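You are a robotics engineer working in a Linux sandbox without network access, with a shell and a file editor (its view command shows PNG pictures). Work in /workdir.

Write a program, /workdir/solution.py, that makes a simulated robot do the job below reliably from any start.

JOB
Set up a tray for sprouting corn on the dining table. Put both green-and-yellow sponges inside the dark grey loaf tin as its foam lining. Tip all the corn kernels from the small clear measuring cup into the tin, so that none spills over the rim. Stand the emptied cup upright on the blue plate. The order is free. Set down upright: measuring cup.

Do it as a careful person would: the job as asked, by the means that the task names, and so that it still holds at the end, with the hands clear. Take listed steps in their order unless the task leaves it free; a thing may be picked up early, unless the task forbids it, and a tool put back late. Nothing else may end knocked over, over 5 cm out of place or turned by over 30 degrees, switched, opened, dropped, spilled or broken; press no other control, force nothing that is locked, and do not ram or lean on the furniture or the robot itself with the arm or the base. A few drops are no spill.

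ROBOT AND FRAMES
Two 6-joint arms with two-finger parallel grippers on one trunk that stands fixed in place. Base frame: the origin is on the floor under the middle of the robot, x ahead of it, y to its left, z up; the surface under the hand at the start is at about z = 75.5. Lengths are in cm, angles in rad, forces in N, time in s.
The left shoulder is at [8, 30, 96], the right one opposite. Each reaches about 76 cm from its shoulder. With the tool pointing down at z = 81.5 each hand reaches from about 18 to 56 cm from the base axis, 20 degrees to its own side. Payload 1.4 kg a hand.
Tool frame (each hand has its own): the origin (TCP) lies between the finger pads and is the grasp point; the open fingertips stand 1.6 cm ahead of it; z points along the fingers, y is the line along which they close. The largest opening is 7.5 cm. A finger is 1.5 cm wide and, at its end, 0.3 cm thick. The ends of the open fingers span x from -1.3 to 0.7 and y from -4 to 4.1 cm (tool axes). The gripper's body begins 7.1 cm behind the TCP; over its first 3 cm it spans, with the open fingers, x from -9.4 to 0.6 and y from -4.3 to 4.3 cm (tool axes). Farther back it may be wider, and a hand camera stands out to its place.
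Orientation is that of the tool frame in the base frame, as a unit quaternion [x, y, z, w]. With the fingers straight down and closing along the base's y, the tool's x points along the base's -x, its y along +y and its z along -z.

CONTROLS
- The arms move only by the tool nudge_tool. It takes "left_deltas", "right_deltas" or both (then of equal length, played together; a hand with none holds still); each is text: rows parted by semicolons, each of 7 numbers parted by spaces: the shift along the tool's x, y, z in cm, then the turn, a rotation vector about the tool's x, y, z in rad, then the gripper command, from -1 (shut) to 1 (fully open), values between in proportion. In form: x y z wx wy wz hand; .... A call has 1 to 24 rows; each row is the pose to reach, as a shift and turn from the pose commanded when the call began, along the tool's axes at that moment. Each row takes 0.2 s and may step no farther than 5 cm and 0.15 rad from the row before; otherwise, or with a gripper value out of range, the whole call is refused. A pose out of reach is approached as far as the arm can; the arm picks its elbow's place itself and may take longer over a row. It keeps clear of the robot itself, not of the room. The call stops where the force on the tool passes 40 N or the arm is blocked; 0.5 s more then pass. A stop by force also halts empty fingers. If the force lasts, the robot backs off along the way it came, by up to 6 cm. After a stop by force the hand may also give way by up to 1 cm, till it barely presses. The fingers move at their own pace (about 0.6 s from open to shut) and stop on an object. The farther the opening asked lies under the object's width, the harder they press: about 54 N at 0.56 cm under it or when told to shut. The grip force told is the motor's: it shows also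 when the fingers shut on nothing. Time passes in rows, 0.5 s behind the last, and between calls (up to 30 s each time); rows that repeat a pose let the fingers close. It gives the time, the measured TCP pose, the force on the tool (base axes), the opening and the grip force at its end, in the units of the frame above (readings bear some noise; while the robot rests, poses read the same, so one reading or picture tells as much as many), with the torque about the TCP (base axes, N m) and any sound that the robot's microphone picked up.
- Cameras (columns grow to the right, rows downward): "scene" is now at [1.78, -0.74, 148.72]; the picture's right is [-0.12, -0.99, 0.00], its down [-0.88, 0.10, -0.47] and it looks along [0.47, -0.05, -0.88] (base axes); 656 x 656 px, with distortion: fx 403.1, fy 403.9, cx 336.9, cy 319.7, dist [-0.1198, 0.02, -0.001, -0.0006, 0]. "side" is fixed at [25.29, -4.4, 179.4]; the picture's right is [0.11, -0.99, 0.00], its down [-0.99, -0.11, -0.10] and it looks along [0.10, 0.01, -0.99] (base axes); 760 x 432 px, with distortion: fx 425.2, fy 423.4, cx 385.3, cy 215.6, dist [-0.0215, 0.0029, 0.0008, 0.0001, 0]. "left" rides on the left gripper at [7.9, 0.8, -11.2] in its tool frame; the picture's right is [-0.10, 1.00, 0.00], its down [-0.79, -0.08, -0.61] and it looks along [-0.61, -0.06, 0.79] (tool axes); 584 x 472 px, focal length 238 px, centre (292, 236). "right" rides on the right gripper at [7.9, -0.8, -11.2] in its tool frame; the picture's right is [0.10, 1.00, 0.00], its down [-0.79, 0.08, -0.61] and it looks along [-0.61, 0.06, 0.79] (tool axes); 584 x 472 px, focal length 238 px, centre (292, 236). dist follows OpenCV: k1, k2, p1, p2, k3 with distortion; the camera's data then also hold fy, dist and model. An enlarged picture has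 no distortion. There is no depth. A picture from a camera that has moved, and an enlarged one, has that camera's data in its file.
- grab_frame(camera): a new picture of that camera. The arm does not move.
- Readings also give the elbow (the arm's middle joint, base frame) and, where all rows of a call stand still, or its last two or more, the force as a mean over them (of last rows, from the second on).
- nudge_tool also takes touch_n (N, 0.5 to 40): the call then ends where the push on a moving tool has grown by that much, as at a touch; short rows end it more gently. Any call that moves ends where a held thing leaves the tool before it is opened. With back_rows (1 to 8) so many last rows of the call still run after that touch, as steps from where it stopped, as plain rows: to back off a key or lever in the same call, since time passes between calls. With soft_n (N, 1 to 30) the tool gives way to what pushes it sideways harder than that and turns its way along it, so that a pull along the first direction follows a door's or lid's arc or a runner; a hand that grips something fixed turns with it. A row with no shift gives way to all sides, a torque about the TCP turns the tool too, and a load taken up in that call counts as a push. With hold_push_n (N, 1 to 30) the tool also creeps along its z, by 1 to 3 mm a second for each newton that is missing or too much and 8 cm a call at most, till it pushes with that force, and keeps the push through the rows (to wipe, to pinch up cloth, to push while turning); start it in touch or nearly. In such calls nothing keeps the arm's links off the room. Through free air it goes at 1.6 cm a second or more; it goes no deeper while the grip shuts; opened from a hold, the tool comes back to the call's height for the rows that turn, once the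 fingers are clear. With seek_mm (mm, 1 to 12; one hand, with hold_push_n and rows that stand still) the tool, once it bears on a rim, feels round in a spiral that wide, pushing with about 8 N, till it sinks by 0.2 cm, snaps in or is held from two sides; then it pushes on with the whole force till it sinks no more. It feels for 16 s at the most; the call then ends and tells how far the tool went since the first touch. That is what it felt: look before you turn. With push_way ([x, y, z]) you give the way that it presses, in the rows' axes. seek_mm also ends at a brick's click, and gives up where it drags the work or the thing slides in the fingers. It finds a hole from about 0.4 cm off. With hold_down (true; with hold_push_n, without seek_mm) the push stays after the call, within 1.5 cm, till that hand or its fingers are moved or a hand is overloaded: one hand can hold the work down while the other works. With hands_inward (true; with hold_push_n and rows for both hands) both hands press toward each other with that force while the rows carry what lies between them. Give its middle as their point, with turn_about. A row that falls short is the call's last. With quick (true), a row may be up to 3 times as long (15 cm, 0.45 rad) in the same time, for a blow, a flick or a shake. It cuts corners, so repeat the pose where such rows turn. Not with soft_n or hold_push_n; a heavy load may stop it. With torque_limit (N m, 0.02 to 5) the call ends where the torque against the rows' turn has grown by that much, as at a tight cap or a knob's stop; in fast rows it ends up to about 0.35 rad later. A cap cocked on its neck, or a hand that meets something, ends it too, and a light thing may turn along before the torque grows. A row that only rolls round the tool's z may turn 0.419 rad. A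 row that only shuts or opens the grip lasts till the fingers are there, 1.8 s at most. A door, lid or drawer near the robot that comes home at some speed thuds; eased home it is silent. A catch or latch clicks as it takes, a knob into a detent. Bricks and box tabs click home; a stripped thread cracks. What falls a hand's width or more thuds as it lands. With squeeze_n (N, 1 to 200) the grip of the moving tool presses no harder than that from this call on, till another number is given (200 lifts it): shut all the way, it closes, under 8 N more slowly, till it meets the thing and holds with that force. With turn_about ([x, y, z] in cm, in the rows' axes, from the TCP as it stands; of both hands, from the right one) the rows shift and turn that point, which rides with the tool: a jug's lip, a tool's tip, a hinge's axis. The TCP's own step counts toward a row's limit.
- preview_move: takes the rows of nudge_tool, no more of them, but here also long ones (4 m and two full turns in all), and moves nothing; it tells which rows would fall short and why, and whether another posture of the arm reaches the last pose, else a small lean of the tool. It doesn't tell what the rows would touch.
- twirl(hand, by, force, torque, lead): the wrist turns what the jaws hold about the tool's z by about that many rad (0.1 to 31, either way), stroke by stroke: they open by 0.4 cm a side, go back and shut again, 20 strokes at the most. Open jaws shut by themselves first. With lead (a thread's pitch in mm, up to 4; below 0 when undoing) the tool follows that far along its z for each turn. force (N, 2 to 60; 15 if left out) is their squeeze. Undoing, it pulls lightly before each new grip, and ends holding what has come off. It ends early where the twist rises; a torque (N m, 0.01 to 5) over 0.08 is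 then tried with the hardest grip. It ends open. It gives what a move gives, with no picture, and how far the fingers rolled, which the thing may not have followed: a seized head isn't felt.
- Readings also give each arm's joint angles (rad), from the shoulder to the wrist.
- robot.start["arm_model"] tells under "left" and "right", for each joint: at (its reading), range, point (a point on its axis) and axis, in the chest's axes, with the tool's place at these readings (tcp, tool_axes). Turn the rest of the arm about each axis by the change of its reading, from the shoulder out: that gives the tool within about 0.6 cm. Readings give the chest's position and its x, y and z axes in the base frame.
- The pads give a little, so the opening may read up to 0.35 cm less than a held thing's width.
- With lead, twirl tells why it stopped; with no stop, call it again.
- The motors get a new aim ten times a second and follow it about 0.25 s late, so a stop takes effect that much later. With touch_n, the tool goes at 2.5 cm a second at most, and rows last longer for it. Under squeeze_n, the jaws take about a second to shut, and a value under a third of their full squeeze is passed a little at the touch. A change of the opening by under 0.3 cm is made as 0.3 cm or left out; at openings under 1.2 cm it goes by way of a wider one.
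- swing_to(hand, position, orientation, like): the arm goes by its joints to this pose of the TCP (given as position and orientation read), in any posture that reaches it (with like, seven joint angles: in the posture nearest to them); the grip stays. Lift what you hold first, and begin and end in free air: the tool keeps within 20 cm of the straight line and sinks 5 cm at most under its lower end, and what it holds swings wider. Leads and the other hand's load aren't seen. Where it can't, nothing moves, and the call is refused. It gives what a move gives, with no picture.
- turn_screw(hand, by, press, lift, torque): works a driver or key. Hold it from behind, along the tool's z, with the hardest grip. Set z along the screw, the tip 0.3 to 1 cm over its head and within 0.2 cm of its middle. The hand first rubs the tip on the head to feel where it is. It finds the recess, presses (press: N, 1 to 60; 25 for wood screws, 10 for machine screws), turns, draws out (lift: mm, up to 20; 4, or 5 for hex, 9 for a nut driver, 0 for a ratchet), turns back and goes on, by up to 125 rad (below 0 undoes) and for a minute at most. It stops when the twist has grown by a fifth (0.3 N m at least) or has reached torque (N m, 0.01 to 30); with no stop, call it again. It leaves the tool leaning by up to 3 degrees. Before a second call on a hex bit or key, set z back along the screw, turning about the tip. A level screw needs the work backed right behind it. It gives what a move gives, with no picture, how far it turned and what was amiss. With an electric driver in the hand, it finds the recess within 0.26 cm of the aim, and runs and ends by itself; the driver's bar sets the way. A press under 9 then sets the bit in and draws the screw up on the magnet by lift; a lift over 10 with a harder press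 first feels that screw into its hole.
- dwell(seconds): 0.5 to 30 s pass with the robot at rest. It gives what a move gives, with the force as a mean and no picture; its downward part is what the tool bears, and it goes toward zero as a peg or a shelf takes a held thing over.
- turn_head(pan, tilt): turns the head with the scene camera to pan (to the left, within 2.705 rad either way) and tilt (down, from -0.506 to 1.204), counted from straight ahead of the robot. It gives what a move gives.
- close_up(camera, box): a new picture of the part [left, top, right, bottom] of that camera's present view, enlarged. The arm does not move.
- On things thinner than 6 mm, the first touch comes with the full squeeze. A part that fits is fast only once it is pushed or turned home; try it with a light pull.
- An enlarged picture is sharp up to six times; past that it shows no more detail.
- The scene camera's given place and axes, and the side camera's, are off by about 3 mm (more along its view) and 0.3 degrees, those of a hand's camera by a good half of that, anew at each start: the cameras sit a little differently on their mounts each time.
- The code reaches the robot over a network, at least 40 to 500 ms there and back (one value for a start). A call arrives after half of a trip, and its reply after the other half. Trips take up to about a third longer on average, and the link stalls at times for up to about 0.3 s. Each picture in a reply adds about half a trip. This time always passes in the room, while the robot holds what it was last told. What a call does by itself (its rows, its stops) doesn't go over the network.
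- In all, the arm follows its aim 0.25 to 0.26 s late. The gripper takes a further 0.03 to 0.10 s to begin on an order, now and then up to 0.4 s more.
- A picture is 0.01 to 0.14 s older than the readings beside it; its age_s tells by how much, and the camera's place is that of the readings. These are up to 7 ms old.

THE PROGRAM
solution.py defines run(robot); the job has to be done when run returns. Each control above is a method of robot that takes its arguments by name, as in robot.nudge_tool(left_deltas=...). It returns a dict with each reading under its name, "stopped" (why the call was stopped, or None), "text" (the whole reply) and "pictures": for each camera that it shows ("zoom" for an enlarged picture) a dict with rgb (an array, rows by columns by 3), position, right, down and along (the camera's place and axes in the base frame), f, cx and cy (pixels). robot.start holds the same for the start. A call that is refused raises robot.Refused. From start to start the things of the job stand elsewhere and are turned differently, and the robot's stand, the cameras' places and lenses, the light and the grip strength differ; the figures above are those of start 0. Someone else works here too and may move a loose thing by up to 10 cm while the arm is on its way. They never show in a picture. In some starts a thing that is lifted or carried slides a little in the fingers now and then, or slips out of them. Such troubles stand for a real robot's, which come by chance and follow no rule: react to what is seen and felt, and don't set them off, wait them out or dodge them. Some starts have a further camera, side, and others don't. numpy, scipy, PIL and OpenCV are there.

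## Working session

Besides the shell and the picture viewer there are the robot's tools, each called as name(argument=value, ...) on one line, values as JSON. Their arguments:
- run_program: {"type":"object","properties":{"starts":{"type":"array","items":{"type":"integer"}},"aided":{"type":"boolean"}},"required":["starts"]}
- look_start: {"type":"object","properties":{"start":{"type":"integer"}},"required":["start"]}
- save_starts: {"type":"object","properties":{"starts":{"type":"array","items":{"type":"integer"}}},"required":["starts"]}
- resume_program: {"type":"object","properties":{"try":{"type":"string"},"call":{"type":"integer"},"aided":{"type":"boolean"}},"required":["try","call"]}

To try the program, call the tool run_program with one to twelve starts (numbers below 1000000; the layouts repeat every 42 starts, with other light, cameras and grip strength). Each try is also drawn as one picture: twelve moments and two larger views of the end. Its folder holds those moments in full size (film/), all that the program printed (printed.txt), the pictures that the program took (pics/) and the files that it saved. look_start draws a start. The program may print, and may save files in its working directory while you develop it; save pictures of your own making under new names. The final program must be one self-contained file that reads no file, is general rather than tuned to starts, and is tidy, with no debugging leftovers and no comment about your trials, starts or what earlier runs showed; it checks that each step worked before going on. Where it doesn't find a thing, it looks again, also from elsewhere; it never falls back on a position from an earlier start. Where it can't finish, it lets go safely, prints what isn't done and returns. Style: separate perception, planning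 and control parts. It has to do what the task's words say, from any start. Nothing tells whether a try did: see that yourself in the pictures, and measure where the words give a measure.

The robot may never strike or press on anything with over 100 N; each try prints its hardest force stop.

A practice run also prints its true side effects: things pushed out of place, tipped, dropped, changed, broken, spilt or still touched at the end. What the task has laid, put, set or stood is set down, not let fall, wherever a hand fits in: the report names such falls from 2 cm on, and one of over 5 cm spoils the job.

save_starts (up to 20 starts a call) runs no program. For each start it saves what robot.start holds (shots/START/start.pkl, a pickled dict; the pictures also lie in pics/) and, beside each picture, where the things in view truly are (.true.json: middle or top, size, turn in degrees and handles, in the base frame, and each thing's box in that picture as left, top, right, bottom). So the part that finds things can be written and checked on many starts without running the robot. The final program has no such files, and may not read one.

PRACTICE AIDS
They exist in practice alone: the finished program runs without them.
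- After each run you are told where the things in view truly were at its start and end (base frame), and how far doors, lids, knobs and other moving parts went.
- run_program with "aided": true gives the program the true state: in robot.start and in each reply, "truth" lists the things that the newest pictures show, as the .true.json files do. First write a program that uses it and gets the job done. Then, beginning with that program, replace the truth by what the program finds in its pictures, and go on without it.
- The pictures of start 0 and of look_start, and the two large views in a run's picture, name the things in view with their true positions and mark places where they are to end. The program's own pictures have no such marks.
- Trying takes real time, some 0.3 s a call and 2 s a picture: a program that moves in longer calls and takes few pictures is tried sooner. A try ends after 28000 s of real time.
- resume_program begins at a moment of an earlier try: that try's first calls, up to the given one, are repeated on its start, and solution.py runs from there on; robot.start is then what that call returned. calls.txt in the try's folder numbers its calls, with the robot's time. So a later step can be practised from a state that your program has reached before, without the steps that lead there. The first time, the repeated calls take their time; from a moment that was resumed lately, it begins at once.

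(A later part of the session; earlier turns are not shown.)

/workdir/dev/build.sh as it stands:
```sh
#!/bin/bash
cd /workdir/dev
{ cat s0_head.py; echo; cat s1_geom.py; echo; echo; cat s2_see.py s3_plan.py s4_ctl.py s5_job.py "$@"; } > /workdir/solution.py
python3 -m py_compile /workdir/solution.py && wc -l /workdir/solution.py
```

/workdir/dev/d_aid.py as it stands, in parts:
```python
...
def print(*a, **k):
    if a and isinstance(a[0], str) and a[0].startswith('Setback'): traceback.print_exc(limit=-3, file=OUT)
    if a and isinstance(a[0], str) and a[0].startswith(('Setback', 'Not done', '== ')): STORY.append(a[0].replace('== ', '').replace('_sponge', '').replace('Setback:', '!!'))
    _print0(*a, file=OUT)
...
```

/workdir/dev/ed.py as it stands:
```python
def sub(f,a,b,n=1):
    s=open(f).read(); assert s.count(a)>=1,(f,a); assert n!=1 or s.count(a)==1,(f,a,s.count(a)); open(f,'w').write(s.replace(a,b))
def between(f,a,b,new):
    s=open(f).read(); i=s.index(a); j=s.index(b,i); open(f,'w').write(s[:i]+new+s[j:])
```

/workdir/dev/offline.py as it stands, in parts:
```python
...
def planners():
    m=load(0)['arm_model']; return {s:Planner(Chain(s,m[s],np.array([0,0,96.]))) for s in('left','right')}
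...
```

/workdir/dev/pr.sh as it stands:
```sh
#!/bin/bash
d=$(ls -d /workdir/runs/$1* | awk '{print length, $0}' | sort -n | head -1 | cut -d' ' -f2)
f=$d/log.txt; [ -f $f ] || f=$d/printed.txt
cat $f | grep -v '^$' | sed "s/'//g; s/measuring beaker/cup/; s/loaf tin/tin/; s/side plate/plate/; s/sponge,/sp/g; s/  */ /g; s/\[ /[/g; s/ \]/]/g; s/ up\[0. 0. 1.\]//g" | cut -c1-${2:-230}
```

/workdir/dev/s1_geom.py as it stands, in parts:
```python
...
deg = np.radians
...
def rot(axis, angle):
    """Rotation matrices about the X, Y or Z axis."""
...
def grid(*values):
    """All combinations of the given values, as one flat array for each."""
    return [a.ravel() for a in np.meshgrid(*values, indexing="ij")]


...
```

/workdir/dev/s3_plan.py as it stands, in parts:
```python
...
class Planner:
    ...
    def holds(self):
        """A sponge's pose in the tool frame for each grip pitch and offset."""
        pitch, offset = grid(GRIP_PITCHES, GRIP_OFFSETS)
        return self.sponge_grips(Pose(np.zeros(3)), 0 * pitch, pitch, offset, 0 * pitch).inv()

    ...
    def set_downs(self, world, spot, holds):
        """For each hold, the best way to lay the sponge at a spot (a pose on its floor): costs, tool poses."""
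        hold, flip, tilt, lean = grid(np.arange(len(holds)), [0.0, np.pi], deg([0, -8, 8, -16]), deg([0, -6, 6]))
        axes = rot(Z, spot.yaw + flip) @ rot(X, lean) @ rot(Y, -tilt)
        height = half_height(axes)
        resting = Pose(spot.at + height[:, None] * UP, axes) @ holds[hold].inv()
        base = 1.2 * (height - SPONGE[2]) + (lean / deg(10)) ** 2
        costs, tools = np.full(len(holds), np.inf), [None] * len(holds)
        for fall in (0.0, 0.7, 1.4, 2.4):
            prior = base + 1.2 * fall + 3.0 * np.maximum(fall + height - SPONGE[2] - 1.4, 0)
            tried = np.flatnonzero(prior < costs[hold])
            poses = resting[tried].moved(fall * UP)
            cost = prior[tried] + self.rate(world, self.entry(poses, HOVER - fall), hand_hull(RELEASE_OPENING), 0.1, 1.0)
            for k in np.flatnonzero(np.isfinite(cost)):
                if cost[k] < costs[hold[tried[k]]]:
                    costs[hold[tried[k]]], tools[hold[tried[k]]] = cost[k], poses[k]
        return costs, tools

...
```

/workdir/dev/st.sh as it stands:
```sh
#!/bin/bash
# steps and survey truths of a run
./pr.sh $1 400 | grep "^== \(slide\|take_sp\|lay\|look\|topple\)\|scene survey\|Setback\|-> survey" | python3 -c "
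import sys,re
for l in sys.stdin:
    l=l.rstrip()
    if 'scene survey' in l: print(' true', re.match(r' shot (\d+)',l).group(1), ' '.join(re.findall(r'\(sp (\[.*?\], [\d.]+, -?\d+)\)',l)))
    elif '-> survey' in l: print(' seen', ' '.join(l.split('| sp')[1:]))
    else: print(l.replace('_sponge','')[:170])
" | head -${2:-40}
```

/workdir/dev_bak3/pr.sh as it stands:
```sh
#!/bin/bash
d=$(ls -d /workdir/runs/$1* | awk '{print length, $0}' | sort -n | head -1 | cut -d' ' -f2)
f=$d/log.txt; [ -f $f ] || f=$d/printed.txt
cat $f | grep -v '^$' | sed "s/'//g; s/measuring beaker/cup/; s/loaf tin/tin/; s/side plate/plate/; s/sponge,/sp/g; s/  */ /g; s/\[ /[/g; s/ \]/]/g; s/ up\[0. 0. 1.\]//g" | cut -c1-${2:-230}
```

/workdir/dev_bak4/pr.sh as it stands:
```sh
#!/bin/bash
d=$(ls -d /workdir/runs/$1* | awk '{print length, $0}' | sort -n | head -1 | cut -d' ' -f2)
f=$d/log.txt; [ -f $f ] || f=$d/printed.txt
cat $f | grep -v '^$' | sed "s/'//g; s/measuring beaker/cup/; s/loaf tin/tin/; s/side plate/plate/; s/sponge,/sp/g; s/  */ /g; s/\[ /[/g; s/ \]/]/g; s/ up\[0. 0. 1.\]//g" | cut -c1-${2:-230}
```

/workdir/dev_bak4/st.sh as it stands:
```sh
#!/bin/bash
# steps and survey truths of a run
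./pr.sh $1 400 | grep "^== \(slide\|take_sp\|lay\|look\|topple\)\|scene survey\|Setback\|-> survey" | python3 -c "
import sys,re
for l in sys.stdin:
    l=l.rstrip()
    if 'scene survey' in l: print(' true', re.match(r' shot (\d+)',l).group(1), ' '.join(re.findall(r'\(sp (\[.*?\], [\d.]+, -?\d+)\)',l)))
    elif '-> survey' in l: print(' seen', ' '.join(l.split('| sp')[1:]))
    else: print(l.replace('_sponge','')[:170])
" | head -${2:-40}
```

View /workdir/runs/040_start213/look.png

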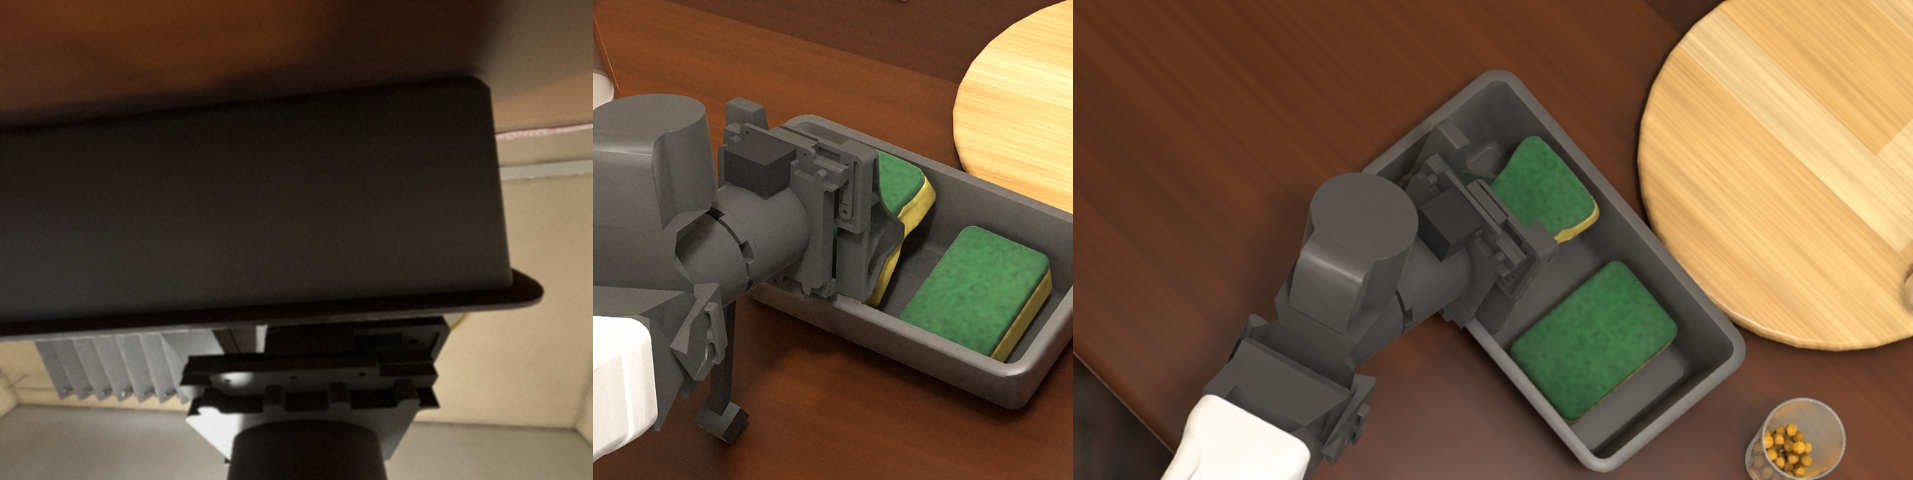

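```bash
cd /workdir/dev; cat > /tmp/e.py <<'E'
import sys; sys.path.insert(0,'/workdir/dev')
from ed import *
sub('s3_plan.py','''        hold, flip, tilt, lean = grid(np.arange(len(holds)), [0.0, np.pi], deg([0, -8, 8, -16]), deg([0, -6, 6]))
        axes = rot(Z, spot.yaw + flip) @ rot(X, lean) @ rot(Y, -tilt)
''','''        hold, flip, tilt, lean = grid(np.arange(len(holds)), [0.0, np.pi], deg([0, -8, 8, -16]), deg([0, -6, 6]))
        tilt = tilt * np.sign(holds.axes[hold, 0, 0])     # below zero, it rights the hand, whichever way the sponge points
        axes = rot(Z, spot.yaw + flip) @ rot(X, lean) @ rot(Y, tilt)
''')
sub('s3_plan.py','''        tilt = tilt * np.sign(holds.axes[hold, 0, 0])     # below zero, it rights the hand, whichever way the sponge points
        axes = rot(Z, spot.yaw + flip) @ rot(X, lean) @ rot(Y, tilt)
''','''        facing = np.sign(holds.axes[hold, 0, 0])          # so that a tilt adds to the hand's pitch, however the sponge points
        axes = rot(Z, spot.yaw + flip) @ rot(X, lean) @ rot(Y, facing * tilt)
''')
E
python3 /tmp/e.py; python3 - <<'E'
import sys; sys.argv=['x']
sys.path.insert(0,'/workdir/dev')
from offline import *
p=planners()['left']; print(np.unique(np.sign(p.holds().axes[:,0,0])))
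E
(timeout 560 python3 t16.py 3 17 40 26 > /tmp/n1.txt &  timeout 560 python3 t16.py 5 34 36 18 24 25 > /tmp/n2.txt; wait); F='s/hid[0-9.]*//g; s/drag \[[^]]*\] 0/drag/g; s/push \[[^]]*\]/push/g; s/([0-9.]*s)//g; s/  */ /g'; cat /tmp/n1.txt /tmp/n2.txt | sort -n | sed "$F"; ./build.sh d_aid.py
```

```text
[-1.]
3 r carry 7.3/7.0 tilt45 u5 yaw90 z2.5 | l drag | l drag | l carry 4.7/4.4 tilt50 u-3 yaw90 z3.8 
5 r drag | r carry 3.0/3.0 tilt20 u5 yaw90 z2.5 | r drag | r drag | r carry 2.8/1.8 tilt40 u-4 yaw0 z3.3 
17 r carry 2.5/2.2 tilt40 u-4 yaw-90 z2.5 | l push 35 | l drag | l carry 3.9/1.4 tilt46 u5 yaw-90 z2.5 
18 l carry 7.7/7.5 tilt45 u5 yaw-90 z3.1 | l drag | l push 65 | l carry 5.2/4.2 tilt50 u-3 yaw90 z3.8 
24 r carry 4.3/3.0 tilt25 u-4 yaw-90 z2.8 | r drag | r drag | r carry 5.6/0.8 tilt51 u6 yaw-90 z3.1 
25 r drag | r carry 3.0/3.0 tilt20 u5 yaw90 z2.5 | r push -35 | r drag | r carry 3.5/1.8 tilt40 u-4 yaw0 z3.3 
26 l carry 2.7/2.5 tilt40 u4 yaw90 z2.5 | l drag | l carry 2.0/1.6 tilt50 u-4 yaw-90 z3.2 
34 r carry 3.4/3.0 tilt25 u5 yaw-90 z2.5 | r drag | r push -35 | r drag | r carry 3.3/1.8 tilt40 u-4 yaw0 z3.3 
36 r carry 3.0/3.0 tilt20 u5 yaw-90 z2.5 | r drag | r carry 2.8/1.8 tilt40 u-4 yaw0 z3.3 
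40 r carry 2.8/2.7 tilt40 u4 yaw90 z2.5 | l drag | l drag | l carry 3.2/1.7 tilt50 u-4 yaw-90 z3.1 
2025 /workdir/solution.py
```

run_program(starts=[213], aided=true)

```text
start 213: the program ran to its end; ended at 284 s after 170 calls; force stops 0; side effects: sponge was let fall 3 cm into its place; picture: runs/041_start213/film.png
truly, at the start (base frame, cm): sponge middle [43.9, -4.3, 77.1]; loaf tin middle [62.9, -10.0, 79.0], turned -139.0 degrees; sponge middle [75.3, 6.6, 77.1]; measuring beaker middle [52.1, -26.0, 79.3], turned 178.0 degrees; side plate middle [33.9, -18.4, 76.6], turned -135.0 degrees; salt shaker middle [62.8, -35.5, 81.5], turned -135.0 degrees; pepper shaker middle [66.5, -39.1, 81.5], turned -135.0 degrees; serving turntable middle [72.1, -29.7, 77.7], turned to -0.0 degrees (shut 0.0, open 360.0)
truly, at the end (base frame, cm): sponge middle [59.3, -13.1, 78.1]; loaf tin middle [62.9, -10.0, 79.0], turned -139.0 degrees; sponge middle [67.0, -6.5, 78.0]; measuring beaker middle [33.8, -18.0, 79.8], turned -176.0 degrees; side plate middle [33.9, -18.4, 76.6], turned -135.0 degrees
truly, parts that move: serving turntable turns from 0 (shut) to 360 (open) degrees: -0 at the start, -0 to -0 on the way, -0 at the end
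take lay release slide slide take lay release take_cup pour stand_cup
```

```bash
cd /workdir/dev; python3 t51.py 41; ./st.sh 041_start213 | tail -8; ./pr.sh 041_start213 330 | grep -v "zoom\| fits" | awk '/== take_sponge/{n++} n>=2' | awk '/scene survey/{exit} {print}' | sed 's/\[(sp [^)]*), //; s/, (cup.*//; s/(tin[^)]*),//' | grep -v "scene tin\|left tin" | cut -c1-145
```

```text
2 [0.7 1.4 2.1 2.5]
2.7 041_start213 L3 pitch50 off2.0 true2.0 est2.6 | dz nom-1.1 true-1.0 est-1.2 room0.45 z78.0
0.1 041_start213 L3 pitch45 off0.0 true0.4 est0.4 | dz nom-1.2 true0.0 est-0.5 room0.44 z78.1
deeper than nominal [0.24 0.67 1.09] est [-0.01  0.27  0.56]
 true 38 [59.4, -13.1, 78.1], 80.1, -49 [62.6, 11.8, 77.1], 78.7, -69
 seen  [62.39 11.24 77.1] yaw112   [59.86 -13.62 77.68] yaw133 up[-0.08 -0.04 1.]
== take ([62.39 11.24 77.1] yaw112, [61.65 13.1 78.19] yaw112 up[0.29 -0.71 -0.64])
== lay ([-0.52 0. 2.46] yaw-0 up[-0.78 0. -0.62])
 true 57 [59.3, -13.1, 78.1], 80.1, -48 [67.0, -6.5, 78.0], 79.9, 130
 seen  [59.85 -13.61 77.69] yaw133 up[-0.08 -0.04 1.]   [67.39 -7. 77.63] yaw133 up[-0.02 -0. 1.]
 true 75 [59.3, -13.1, 78.1], 80.1, -48 [67.0, -6.5, 78.0], 79.9, 130
 seen  [59.81 -13.62 77.69] yaw133 up[-0.08 -0.04 1.]   [67.35 -7. 77.63] yaw133 up[-0.02 -0. 1.]
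== take_sponge ([62.39 11.24 77.1] yaw112, [61.65 13.1 78.19] yaw112 up[0.29 -0.71 -0.64])
 t155.2 left n1 at[27.41 44.55 133.25] off[-0.05 -0.13 0.16] [0.2 -0.3 -0.1] F[0.1 1.3 2.6] w7.51 gf0.0 room0.64
 t160.8 left n28 at[59.99 13.31 98.98] off[-0.43 0.03 0.12] [0.1 0.2 0.] F[-12.8 0.9 -2.5] w7.51 gf0.0 room0.58
 t162.3 left n4 at[61.53 13.02 85.17] off[-0.12 -0.08 0.48] [0. -0.1 0.1] F[-3. 1.1 0.9] w7.51 gf0.1 room0.58
 shot 42 left sponge  (sp [62.6, 11.8, 77.1], 78.7, -69)
 -> sponge (0.1s) seen [62.55 11.65 77.09] yaw111 up[-0. 0.02 1.] upright [62.52 11.8 77.07] shift [0.13 0.56 -0.03] moved False
 t164.7 left n6 at[62.08 13.52 81.36] off[0.17 -0.22 0.89] [0.3 -0.6 0.3] F[-1.1 -0.3 1.4] w7.51 gf0.0 room0.55
 shot 43 left sponge  (sp [62.6, 11.8, 77.1], 78.7, -69)
 -> sponge (0.1s) seen [62.65 11.77 76.95] yaw111 up[-0.01 0.03 1.] upright [62.62 11.89 76.9] shift [0.23 0.65 -0.2] moved False
 t166.7 left n4 at[62. 13.68 79.25] off[0.26 -0.3 0.95] [0.6 -0.7 0.3] F[0.3 0.1 1.4] w7.51 gf0.1 room0.52
 shot 44 left sponge  (sp [62.6, 11.8, 77.1], 78.7, -69)
 -> sponge (0.1s) seen [62.63 11.63 76.92] yaw110 up[-0.01 0.03 1.] upright [62.62 11.71 76.84] shift [0.23 0.47 -0.26] moved False
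 t168.5 left n3 at[61.8 13.65 77.78] off[0.14 -0.23 0.8] [0.3 -0.3 0.4] F[-5.9 1.1 2.9] w7.51 gf0.1 room0.51
 shot 45 left sponge  (sp [62.6, 11.8, 77.1], 78.7, -69)
 -> sponge (0.1s) seen [62.57 11.6 76.92] yaw109 up[0. 0.04 1.] upright [62.57 11.63 76.84] shift [0.18 0.39 -0.26] moved False
 t170.0 left n1 at[61.9 13.65 77.84] off[0.24 -0.23 0.86] [-0.1 -0.9 0.2] F[0.2 -0.5 2.5] w5.1 gf4.6 room0.51
 t171.9 left n6 at[61.53 13.69 86.58] off[-0.37 0.04 -1.26] [0.3 1.2 -0.1] F[0.4 -0.3 -2.4] w5.08 gf4.8 room0.51
 shot 46 left held_sponge  (sp [62.1, 11.7, 85.6], 87.3, 111)
 -> held_sponge (0.1s) [-0.52 0. 2.46] yaw-0 up[-0.78 0. -0.62]
== lay_sponge ([-0.52 0. 2.46] yaw-0 up[-0.78 0. -0.62])
 t175.8 left n12 at[64.69 -4.31 92.6] off[-0.08 0.22 0.44] [0.1 -0.3 -0.4] F[-0.1 0.3 0.7] w5.08 gf4.4 room0.27
 shot 47 left held_sponge  (sp [66.0, -5.7, 91.6], 93.7, 130)
 -> held_sponge (0.1s) [-0.74 -0. 2.79] yaw-0 up[-0.79 0. -0.62]
 -> tin (0.2s) seen [63.28 -10.6 75.71] yaw42 up[-0.01 0. 1.] upright [63.11 -10.55 75.7] shift [0.09 -0.23 0.2] moved False
 t179.5 left n9 at[65.5 -5.03 88.28] off[0.14 0.07 0.99] [-0. -0.6 -0.4] F[0.9 -0.1 1.9] w5.08 gf4.5 room0.38
 shot 50 left held_sponge  (sp [67.0, -6.3, 87.4], 89.5, 135)
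 -> held_sponge (0.1s) [-0.78 0. 2.75] yaw-0 up[-0.79 0. -0.62]
 -> tin (0.2s) seen [63.48 -10.73 75.71] yaw42 up[-0.01 0.01 1.] upright [63.32 -10.62 75.69] shift [0.29 -0.29 0.19] moved False
 t182.2 left n4 at[65.38 -4.95 86.26] off[0.05 0.06 0.89] [-0.2 -0.6 -0.3] F[7.1 -3.5 0.6] w5.08 gf4.5 room0.45
 shot 53 left held_sponge  (sp [66.9, -6.2, 85.3], 87.4, 135)
 -> held_sponge (0.1s) [-0.7 0. 2.78] yaw0 up[-0.79 -0. -0.62]
 -> tin (0.4s) seen [63.35 -10.62 75.79] yaw41 up[-0.01 0.01 1.] upright [63.26 -10.51 75.74] shift [0.24 -0.18 0.24] moved False
 t185.5 left n5 at[65.39 -4.83 83.95] off[-0.06 0.11 0.66] [0.1 -0.1 0.5] F[-5. 2.7 1.] w5.08 gf4.4 room0.44
 t187.0 left n4 at[65.59 -5.05 82.17] off[0.03 -0.07 0.73] [0.2 -0.2 0.2] F[-3.2 2. 1.6] w5.08 gf4.4 room0.45
 t188.3 left n3 at[65.64 -5.28 81.8] off[0.08 -0.3 1.16] [-0.2 -0.7 -0.] F[7.4 -3.2 1.1] w5.08 gf4.4 room0.45
 t189.7 left n3 at[65.89 -5.29 81.62] off[0.33 -0.31 1.78] [-0.6 -1.4 0.1] F[-6.2 2.2 3.3] w5.08 gf4.3 room0.45
 t191.0 left n3 at[65.91 -5.3 81.68] off[0.35 -0.32 0.79] [-0.6 -1.4 0.1] F[-0.8 0.1 0.8] w5.08 gf4.8 room0.45
== release_sponge ([-0.7 0. 2.78] yaw0 up[-0.79 -0. -0.62])
 t192.1 left n2 at[65.92 -5.29 81.69] off[0.36 -0.31 0.8] [-0.6 -1.4 0.1] F[1.2 0.4 0.3] w5.08 gf4.9 room0.45
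 t193.2 left n1 at[65.94 -5.28 81.7] off[0.38 -0.3 0.81] [-0.7 -1.4 0.2] F[1.9 -1.6 0.6] w6.99 gf0.0 room0.45
 t195.0 left n5 at[65.65 -5.19 81.91] off[-0.29 0.09 -1.59] [0.4 1. 0.] F[1.6 -0.7 -2.6] w6.99 gf0.1 room0.43
 t195.9 left n1 at[65.66 -5.2 81.91] off[-0.28 0.08 -1.59] [0.4 1. 0.] F[0.3 0.3 -2.4] w7.48 gf0.0 room0.43
 t198.4 left n9 at[65.56 -5.2 87.82] off[-0.1 -0. -1.09] [0.4 0.8 -0.1] F[-4.3 1.9 -2.2] w7.48 gf0.1 room0.29
 shot 56 left sponge_in_hand  (sp [67.0, -6.5, 78.0], 79.9, 130)
 -> sponge_in_hand (0.0s) False
 t204.3 left n27 at[32.31 40.06 133.19] off[0.09 -0.22 0.28] [0.5 -0.4 -0.6] F[0.6 0.6 4.9] w7.48 gf0.0 room0.66
 t205.6 left n3 at[27.69 44.47 133.19] off[0.23 -0.21 0.1] [0.3 0.2 -0.5] F[2.1 -3.3 -0.1] w7.48 gf0.2 room0.64
```

run_program(starts=[255,228,270,215,244,235,246,234,227,250,236,212], aided=true)

```text
start 255: the program ran to its end; ended at 268 s after 167 calls; force stops 0; side effects: none; picture: runs/042_start255/film.png
truly, at the start (base frame, cm): sponge middle [43.9, -4.3, 77.1]; loaf tin middle [62.9, -10.0, 79.0], turned -139.0 degrees; sponge middle [75.3, 6.6, 77.1]; measuring beaker middle [52.1, -26.0, 79.3], turned 178.0 degrees; side plate middle [33.9, -18.4, 76.6], turned -135.0 degrees; salt shaker middle [62.8, -35.5, 81.5], turned -135.0 degrees; pepper shaker middle [66.5, -39.1, 81.5], turned -135.0 degrees; serving turntable middle [72.1, -29.7, 77.7], turned to -0.0 degrees (shut 0.0, open 360.0)
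truly, at the end (base frame, cm): sponge middle [59.6, -12.9, 78.0]; loaf tin middle [62.9, -10.0, 79.0], turned -139.0 degrees; sponge middle [66.4, -7.0, 78.1]; measuring beaker middle [33.8, -17.2, 79.8], turned -173.0 degrees; side plate middle [33.9, -18.4, 76.6], turned -135.0 degrees
truly, parts that move: serving turntable turns from 0 (shut) to 360 (open) degrees: -0 at the start, -0 to -0 on the way, -0 at the end
take lay release slide slide take lay release take_cup pour stand_cup

start 228: the program ran to its end; ended at 279 s after 168 calls; force stops 0; side effects: none; picture: runs/042_start228/film.png
truly, at the start (base frame, cm): sponge middle [45.5, 5.7, 77.1]; loaf tin middle [66.7, -3.3, 79.0], turned -134.0 degrees; sponge middle [79.8, 16.8, 77.1]; measuring beaker middle [50.8, -23.0, 79.3], turned 12.0 degrees; side plate middle [29.1, -13.6, 76.6], turned 39.0 degrees; salt shaker middle [59.3, -32.0, 81.5], turned -135.0 degrees; pepper shaker middle [62.9, -35.6, 81.5], turned -135.0 degrees; serving turntable middle [68.6, -26.2, 77.7], turned to -0.0 degrees (shut 0.0, open 360.0)
truly, at the end (base frame, cm): sponge middle [62.8, -7.2, 78.1]; loaf tin middle [66.6, -3.4, 79.0], turned -134.0 degrees; sponge middle [68.8, -1.0, 78.1]; measuring beaker middle [28.7, -13.1, 79.8], turned 27.0 degrees; side plate middle [29.1, -13.6, 76.6], turned 39.0 degrees
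truly, parts that move: serving turntable turns from 0 (shut) to 360 (open) degrees: -0 at the start, -0 to -0 on the way, -0 at the end
take lay release slide slide take lay release take_cup pour stand_cup

start 270: the program ran to its end; ended at 257 s after 171 calls; force stops 0; side effects: none; picture: runs/042_start270/film.png
truly, at the start (base frame, cm): sponge middle [45.5, 5.7, 77.1]; loaf tin middle [66.7, -3.3, 79.0], turned -134.0 degrees; sponge middle [79.8, 16.8, 77.1]; measuring beaker middle [50.8, -23.0, 79.3], turned 12.0 degrees; side plate middle [29.1, -13.6, 76.6], turned 39.0 degrees; salt shaker middle [59.3, -32.0, 81.5], turned -135.0 degrees; pepper shaker middle [62.9, -35.6, 81.5], turned -135.0 degrees; serving turntable middle [68.6, -26.2, 77.7], turned to -0.0 degrees (shut 0.0, open 360.0)
truly, at the end (base frame, cm): sponge middle [62.6, -7.4, 78.1]; loaf tin middle [66.5, -3.4, 79.0], turned -134.0 degrees; sponge middle [68.8, -1.0, 78.1]; measuring beaker middle [29.1, -13.2, 79.8], turned 24.0 degrees; side plate middle [29.1, -13.6, 76.6], turned 39.0 degrees
truly, parts that move: serving turntable turns from 0 (shut) to 360 (open) degrees: -0 at the start, -0 to -0 on the way, -0 at the end
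take lay release slide slide take lay release take_cup pour stand_cup

start 215: the program ran to its end; ended at 338 s after 195 calls; force stops 0; side effects: none; picture: runs/042_start215/film.png
truly, at the start (base frame, cm): sponge middle [58.4, -7.2, 77.1]; loaf tin middle [57.0, -24.0, 79.0], turned -180.0 degrees; sponge middle [77.5, -29.1, 77.1]; measuring beaker middle [40.4, -27.7, 79.3], turned 94.0 degrees; side plate middle [31.0, -12.0, 76.6], turned -180.0 degrees; salt shaker middle [39.3, -44.5, 81.5], turned 180.0 degrees; pepper shaker middle [39.3, -49.7, 81.5], turned 180.0 degrees; serving turntable middle [50.0, -47.0, 77.7], turned to -0.0 degrees (shut 0.0, open 360.0)
truly, at the end (base frame, cm): sponge middle [52.2, -24.0, 78.1]; loaf tin middle [57.0, -24.0, 79.0], turned -180.0 degrees; sponge middle [60.9, -23.8, 77.5]; measuring beaker middle [31.1, -11.2, 79.8], turned 155.0 degrees; side plate middle [31.0, -12.0, 76.6], turned 180.0 degrees
truly, parts that move: serving turntable turns from 0 (shut) to 360 (open) degrees: -0 at the start, -0 to -0 on the way, -0 at the end
slide take lay release slide topple slide slide take lay release take_cup pour stand_cup

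start 244: the program ran to its end; ended at 283 s after 180 calls; force stops 0; side effects: sponge was let fall 2 cm into its place; picture: runs/042_start244/film.png
truly, at the start (base frame, cm): sponge middle [52.1, -10.6, 77.1]; loaf tin middle [57.0, -24.0, 79.0], turned -180.0 degrees; sponge middle [77.8, -35.9, 77.1]; measuring beaker middle [37.3, -32.4, 79.3], turned -85.0 degrees; side plate middle [32.7, -13.0, 76.6], turned 91.0 degrees; salt shaker middle [39.3, -44.5, 81.5], turned 180.0 degrees; pepper shaker middle [39.3, -49.7, 81.5], turned 180.0 degrees; serving turntable middle [50.0, -47.0, 77.7], turned to -0.0 degrees (shut 0.0, open 360.0)
truly, at the end (base frame, cm): sponge middle [51.9, -24.0, 78.1]; loaf tin middle [57.0, -24.0, 79.0], turned -180.0 degrees; sponge middle [61.7, -23.8, 77.5]; measuring beaker middle [33.0, -12.8, 79.8], turned -59.0 degrees; side plate middle [32.7, -13.0, 76.6], turned 91.0 degrees
truly, parts that move: serving turntable turns from 0 (shut) to 360 (open) degrees: -0 at the start, -0 to -0 on the way, -0 at the end
take lay release slide slide slide take lay release take_cup pour stand_cup

start 235: the program ran to its end; ended at 348 s after 179 calls; force stops 0; side effects: none; picture: runs/042_start235/film.png
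truly, at the start (base frame, cm): sponge middle [58.3, -6.2, 77.1]; loaf tin middle [57.0, -24.0, 79.0], turned -180.0 degrees; sponge middle [76.1, -36.6, 77.1]; measuring beaker middle [39.0, -33.8, 79.3], turned -32.0 degrees; side plate middle [31.0, -12.0, 76.6], turned -180.0 degrees; salt shaker middle [39.3, -44.5, 81.5], turned 180.0 degrees; pepper shaker middle [39.3, -49.7, 81.5], turned 180.0 degrees; serving turntable middle [50.0, -47.0, 77.7], turned to -0.0 degrees (shut 0.0, open 360.0)
truly, at the end (base frame, cm): sponge middle [51.8, -24.0, 78.1]; loaf tin middle [57.0, -24.0, 79.0], turned -180.0 degrees; sponge middle [60.7, -23.9, 77.5]; measuring beaker middle [30.9, -12.2, 79.8], turned -17.0 degrees; side plate middle [31.0, -12.0, 76.6], turned -180.0 degrees
truly, parts that move: serving turntable turns from 0 (shut) to 360 (open) degrees: -0 at the start, -0 to 16.6 on the way, 16.6 at the end
slide take lay release slide slide take lay release take_cup pour stand_cup

start 246: the program ran to its end; ended at 285 s after 156 calls; force stops 0; side effects: sponge was let fall 2 cm into its place; picture: runs/042_start246/film.png
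truly, at the start (base frame, cm): sponge middle [51.8, -6.9, 77.1]; loaf tin middle [57.0, -24.0, 79.0], turned -180.0 degrees; sponge middle [70.1, -37.9, 77.1]; measuring beaker middle [39.1, -31.8, 79.3], turned -2.0 degrees; side plate middle [29.4, -11.3, 76.6], turned -177.0 degrees; salt shaker middle [39.3, -44.5, 81.5], turned 180.0 degrees; pepper shaker middle [39.3, -49.7, 81.5], turned 180.0 degrees; serving turntable middle [50.0, -47.0, 77.7], turned to -0.0 degrees (shut 0.0, open 360.0)
truly, at the end (base frame, cm): sponge middle [52.3, -24.0, 78.1]; loaf tin middle [57.0, -24.0, 79.0], turned 180.0 degrees; sponge middle [61.5, -23.8, 77.5]; measuring beaker middle [30.0, -11.2, 79.8], turned 13.0 degrees; side plate middle [29.4, -11.3, 76.6], turned -177.0 degrees
truly, parts that move: serving turntable turns from 0 (shut) to 360 (open) degrees: -0 at the start, -0 to -0 on the way, -0 at the end
take lay release slide take lay release take_cup pour stand_cup

start 234: the program ran to its end; ended at 255 s after 158 calls; force stops 0; side effects: none; picture: runs/042_start234/film.png
truly, at the start (base frame, cm): sponge middle [60.2, -8.9, 77.1]; loaf tin middle [57.0, -24.0, 79.0], turned -180.0 degrees; sponge middle [79.1, -32.9, 77.1]; measuring beaker middle [38.9, -31.6, 79.3], turned 127.0 degrees; side plate middle [30.6, -10.2, 76.6], turned 174.0 degrees; salt shaker middle [39.3, -44.5, 81.5], turned 180.0 degrees; pepper shaker middle [39.3, -49.7, 81.5], turned 180.0 degrees; serving turntable middle [50.0, -47.0, 77.7], turned to -0.0 degrees (shut 0.0, open 360.0)
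truly, at the end (base frame, cm): sponge middle [60.8, -24.1, 78.1]; loaf tin middle [57.0, -24.0, 79.0], turned 180.0 degrees; sponge middle [51.4, -24.0, 78.0]; measuring beaker middle [30.0, -10.7, 79.8], turned 135.0 degrees; side plate middle [30.6, -10.2, 76.6], turned 174.0 degrees
truly, parts that move: serving turntable turns from 0 (shut) to 360 (open) degrees: -0 at the start, -0 to -0 on the way, -0 at the end
take lay release slide slide take lay release take_cup pour stand_cup

start 227: the program ran to its end; ended at 255 s after 166 calls; force stops 0; side effects: none; picture: runs/042_start227/film.png
truly, at the start (base frame, cm): sponge middle [47.4, 3.0, 77.1]; loaf tin middle [60.9, -4.7, 79.0], turned 52.0 degrees; sponge middle [73.7, 13.3, 77.1]; measuring beaker middle [50.9, -25.2, 79.3], turned -86.0 degrees; side plate middle [29.9, -11.5, 76.6], turned -141.0 degrees; salt shaker middle [59.3, -32.0, 81.5], turned -135.0 degrees; pepper shaker middle [62.9, -35.6, 81.5], turned -135.0 degrees; serving turntable middle [68.6, -26.2, 77.7], turned to -0.0 degrees (shut 0.0, open 360.0)
truly, at the end (base frame, cm): sponge middle [58.2, -8.0, 78.1]; loaf tin middle [60.9, -4.7, 79.0], turned 52.0 degrees; sponge middle [63.8, -1.0, 78.1]; measuring beaker middle [29.1, -11.6, 79.8], turned -62.0 degrees; side plate middle [29.9, -11.5, 76.6], turned -141.0 degrees
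truly, parts that move: serving turntable turns from 0 (shut) to 360 (open) degrees: -0 at the start, -0 to -0 on the way, -0 at the end
take lay release slide slide take lay release take_cup pour stand_cup

start 250: the program ran to its end; ended at 266 s after 168 calls; force stops 0; side effects: none; picture: runs/042_start250/film.png
truly, at the start (base frame, cm): sponge middle [45.1, -1.8, 77.1]; loaf tin middle [60.8, -8.5, 79.0], turned -135.0 degrees; sponge middle [77.6, 3.6, 77.1]; measuring beaker middle [48.2, -21.1, 79.3], turned -19.0 degrees; side plate middle [31.8, -16.4, 76.6], turned 41.0 degrees; salt shaker middle [62.8, -35.5, 81.5], turned -135.0 degrees; pepper shaker middle [66.5, -39.1, 81.5], turned -135.0 degrees; serving turntable middle [72.1, -29.7, 77.7], turned to -0.0 degrees (shut 0.0, open 360.0)
truly, at the end (base frame, cm): sponge middle [57.6, -11.7, 78.0]; loaf tin middle [60.8, -8.5, 79.0], turned -135.0 degrees; sponge middle [63.9, -5.3, 78.1]; measuring beaker middle [31.2, -16.8, 79.8], turned -25.0 degrees; side plate middle [31.8, -16.4, 76.6], turned 41.0 degrees
truly, parts that move: serving turntable turns from 0 (shut) to 360 (open) degrees: -0 at the start, -0 to -0 on the way, -0 at the end
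take lay release slide slide take lay release take_cup pour stand_cup

start 236: the program ran to its end; ended at 206 s after 146 calls; force stops 0; side effects: none; picture: runs/042_start236/film.png
truly, at the start (base frame, cm): sponge middle [40.0, 9.7, 77.1]; loaf tin middle [63.0, 2.1, 79.0], turned -141.0 degrees; sponge middle [74.2, 18.9, 77.1]; measuring beaker middle [46.6, -20.7, 79.3], turned 7.0 degrees; side plate middle [26.6, -9.5, 76.6], turned 136.0 degrees; salt shaker middle [55.7, -28.5, 81.5], turned -135.0 degrees; pepper shaker middle [59.4, -32.1, 81.5], turned -135.0 degrees; serving turntable middle [65.1, -22.6, 77.7], turned to -0.0 degrees (shut 0.0, open 360.0)
truly, at the end (base frame, cm): sponge middle [59.5, -0.9, 78.1]; loaf tin middle [63.0, 2.1, 79.0], turned -141.0 degrees; sponge middle [66.3, 4.8, 78.1]; measuring beaker middle [26.3, -9.6, 79.8], turned 56.0 degrees; side plate middle [26.6, -9.5, 76.6], turned 136.0 degrees
truly, parts that move: serving turntable turns from 0 (shut) to 360 (open) degrees: -0 at the start, -0 to -0 on the way, -0 at the end
take lay release slide take lay release take_cup pour stand_cup

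start 212: the program ran to its end; ended at 153 s after 125 calls; force stops 0; side effects: none; picture: runs/042_start212/film.png
truly, at the start (base frame, cm): sponge middle [33.6, 40.2, 77.1]; loaf tin middle [49.0, 37.0, 79.0], turned -90.0 degrees; sponge middle [46.6, 60.2, 77.1]; measuring beaker middle [53.4, 19.3, 79.3], turned -19.0 degrees; side plate middle [36.3, 10.2, 76.6], turned -16.0 degrees; salt shaker middle [69.5, 19.3, 81.5], turned -90.0 degrees; serving turntable middle [72.0, 30.0, 77.7], turned to -0.0 degrees (shut 0.0, open 360.0); pepper shaker middle [74.7, 19.3, 81.5], turned -90.0 degrees
truly, at the end (base frame, cm): sponge middle [49.0, 41.5, 78.0]; loaf tin middle [49.0, 37.0, 79.0], turned -90.0 degrees; sponge middle [49.0, 32.5, 78.1]; measuring beaker middle [37.1, 9.0, 79.8], turned -111.0 degrees; side plate middle [36.3, 10.2, 76.6], turned -16.0 degrees
truly, parts that move: serving turntable turns from 0 (shut) to 360 (open) degrees: -0 at the start, -0 to -0 on the way, -0 at the end
take lay release take lay release take_cup pour stand_cup
```

```bash
cd /workdir; ls; ls runs 2>/dev/null | tail -20; cd dev; cat pr.sh st.sh mv.sh; ./st.sh 042_start235
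```

```text
__pycache__
dev
dev_bak1
dev_bak2
dev_bak3
dev_bak4
pics
runs
shots
solution.py
start0
035_start85
035_start88
036_start213
037_start213
038_start213
039_start213
040_start213
041_start213
042_start212
042_start215
042_start227
042_start228
042_start234
042_start235
042_start236
042_start244
042_start246
042_start250
042_start255
042_start270
#!/bin/bash
d=$(ls -d /workdir/runs/$1* | awk '{print length, $0}' | sort -n | head -1 | cut -d' ' -f2)
f=$d/log.txt; [ -f $f ] || f=$d/printed.txt
cat $f | grep -v '^$' | sed "s/'//g; s/measuring beaker/cup/; s/loaf tin/tin/; s/side plate/plate/; s/sponge,/sp/g; s/  */ /g; s/\[ /[/g; s/ \]/]/g; s/ up\[0. 0. 1.\]//g" | cut -c1-${2:-230}
#!/bin/bash
# steps and survey truths of a run
./pr.sh $1 400 | grep "^== \(slide\|take_sp\|lay\|look\|topple\)\|scene survey\|Setback\|-> survey" | python3 -c "
import sys,re
for l in sys.stdin:
    l=l.rstrip()
    if 'scene survey' in l: print(' true', re.match(r' shot (\d+)',l).group(1), ' '.join(re.findall(r'\(sp (\[.*?\], [\d.]+, -?\d+)\)',l)))
    elif '-> survey' in l: print(' seen', ' '.join(l.split('| sp')[1:]))
    else: print(l.replace('_sponge','')[:170])
" | head -${2:-40}
#!/bin/bash
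# lines round the first change of the tin's true place
./pr.sh $1 400 | python3 -c "
import sys,re
L=[l.rstrip() for l in sys.stdin]; p=None
for i,l in enumerate(L):
    m=re.search(r'\(${2:-tin}, \[(.*?)\]',l)
    if m:
        c=[float(x) for x in m.group(1).split(',')]
        if p and abs(c[0]-p[0])+abs(c[1]-p[1])>0.5:
            print('-----',p,c)
            for x in L[max(i-${3:-6},0):i+${4:-4}]:
                if 'zoom' not in x and ' fits' not in x: print(x[:150] if not x.startswith(' shot') else x[:30])
        p=c
"
 true 3 [58.3, -6.2, 77.1], 78.7, 115 [76.1, -36.6, 77.1], 78.7, 74
 seen  [75.91 -36.45 77.1] yaw74   [58.14 -6. 77.1] yaw116
== slide ([58.14 -6. 77.1] yaw116, Slide above=True from [59.36 -5.56 80.22] to [49.65 -10.3 80.22] end [49.16 -10.39 77.1] yaw116)
 true 10 [49.5, -10.7, 77.1], 78.7, 111 [76.1, -36.6, 77.1], 78.7, 74
 seen  [75.92 -36.45 77.1] yaw74   [49.36 -10.54 77.1] yaw110
== take ([49.36 -10.54 77.1] yaw110, [49.36 -10.54 78.4] yaw110 up[0.15 -0.4 -0.91])
== lay ([0.55 0. 1.21] yaw-0 up[-0.41 -0. -0.91])
 true 29 [51.8, -24.0, 78.1], 79.8, 90 [76.1, -36.6, 77.1], 78.7, 74
 seen  [75.92 -36.45 77.1] yaw74   [51.94 -24.07 77.66] yaw90 up[-0.12 0. 0.99]
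== slide ([75.92 -36.45 77.1] yaw74, Slide above=False from [72.34 -40.83 77.97] to [72.27 -30.49 77.97] end [78.35 -30.73 77.1] yaw9)
 true 36 [51.8, -24.0, 78.1], 79.8, 90 [78.1, -32.2, 77.1], 78.7, 176
 seen  [51.9 -24.06 77.7] yaw90 up[-0.11 0.02 0.99]   [77.95 -32.08 77.1] yaw-4
== slide ([77.95 -32.08 77.1] yaw-4, Slide above=True from [75.95 -31.3 79.72] to [67.83 -38.42 79.72] end [70.43 -38.67 77.1] yaw-4)
 true 43 [51.8, -24.0, 78.1], 79.8, 90 [70.5, -38.5, 77.1], 78.7, -6
 seen  [70.34 -38.3 77.1] yaw-6   [51.89 -24.06 77.71] yaw89 up[-0.12 0.02 0.99]
== take ([70.34 -38.3 77.1] yaw-6, [67.36 -38. 78.31] yaw174 up[0.64 -0.06 -0.77])
== lay ([-2.03 -0. 2.97] yaw-180 up[-0.64 -0. -0.77])
 true 62 [51.8, -24.0, 78.1], 79.8, 90 [60.7, -23.9, 77.5], 79.1, -1
 seen  [60.42 -23.66 77.75] yaw-0 up[-0.03 0.01 1.]   [51.79 -24.05 77.75] yaw90 up[-0.09 0.04 1.]
 true 80 [51.8, -24.0, 78.1], 79.8, 90 [60.7, -23.9, 77.5], 79.1, -1
 seen  [60.41 -23.66 77.75] yaw-0 up[-0.03 0.01 1.]   [51.78 -24.05 77.75] yaw90 up[-0.09 0.04 1.]
```

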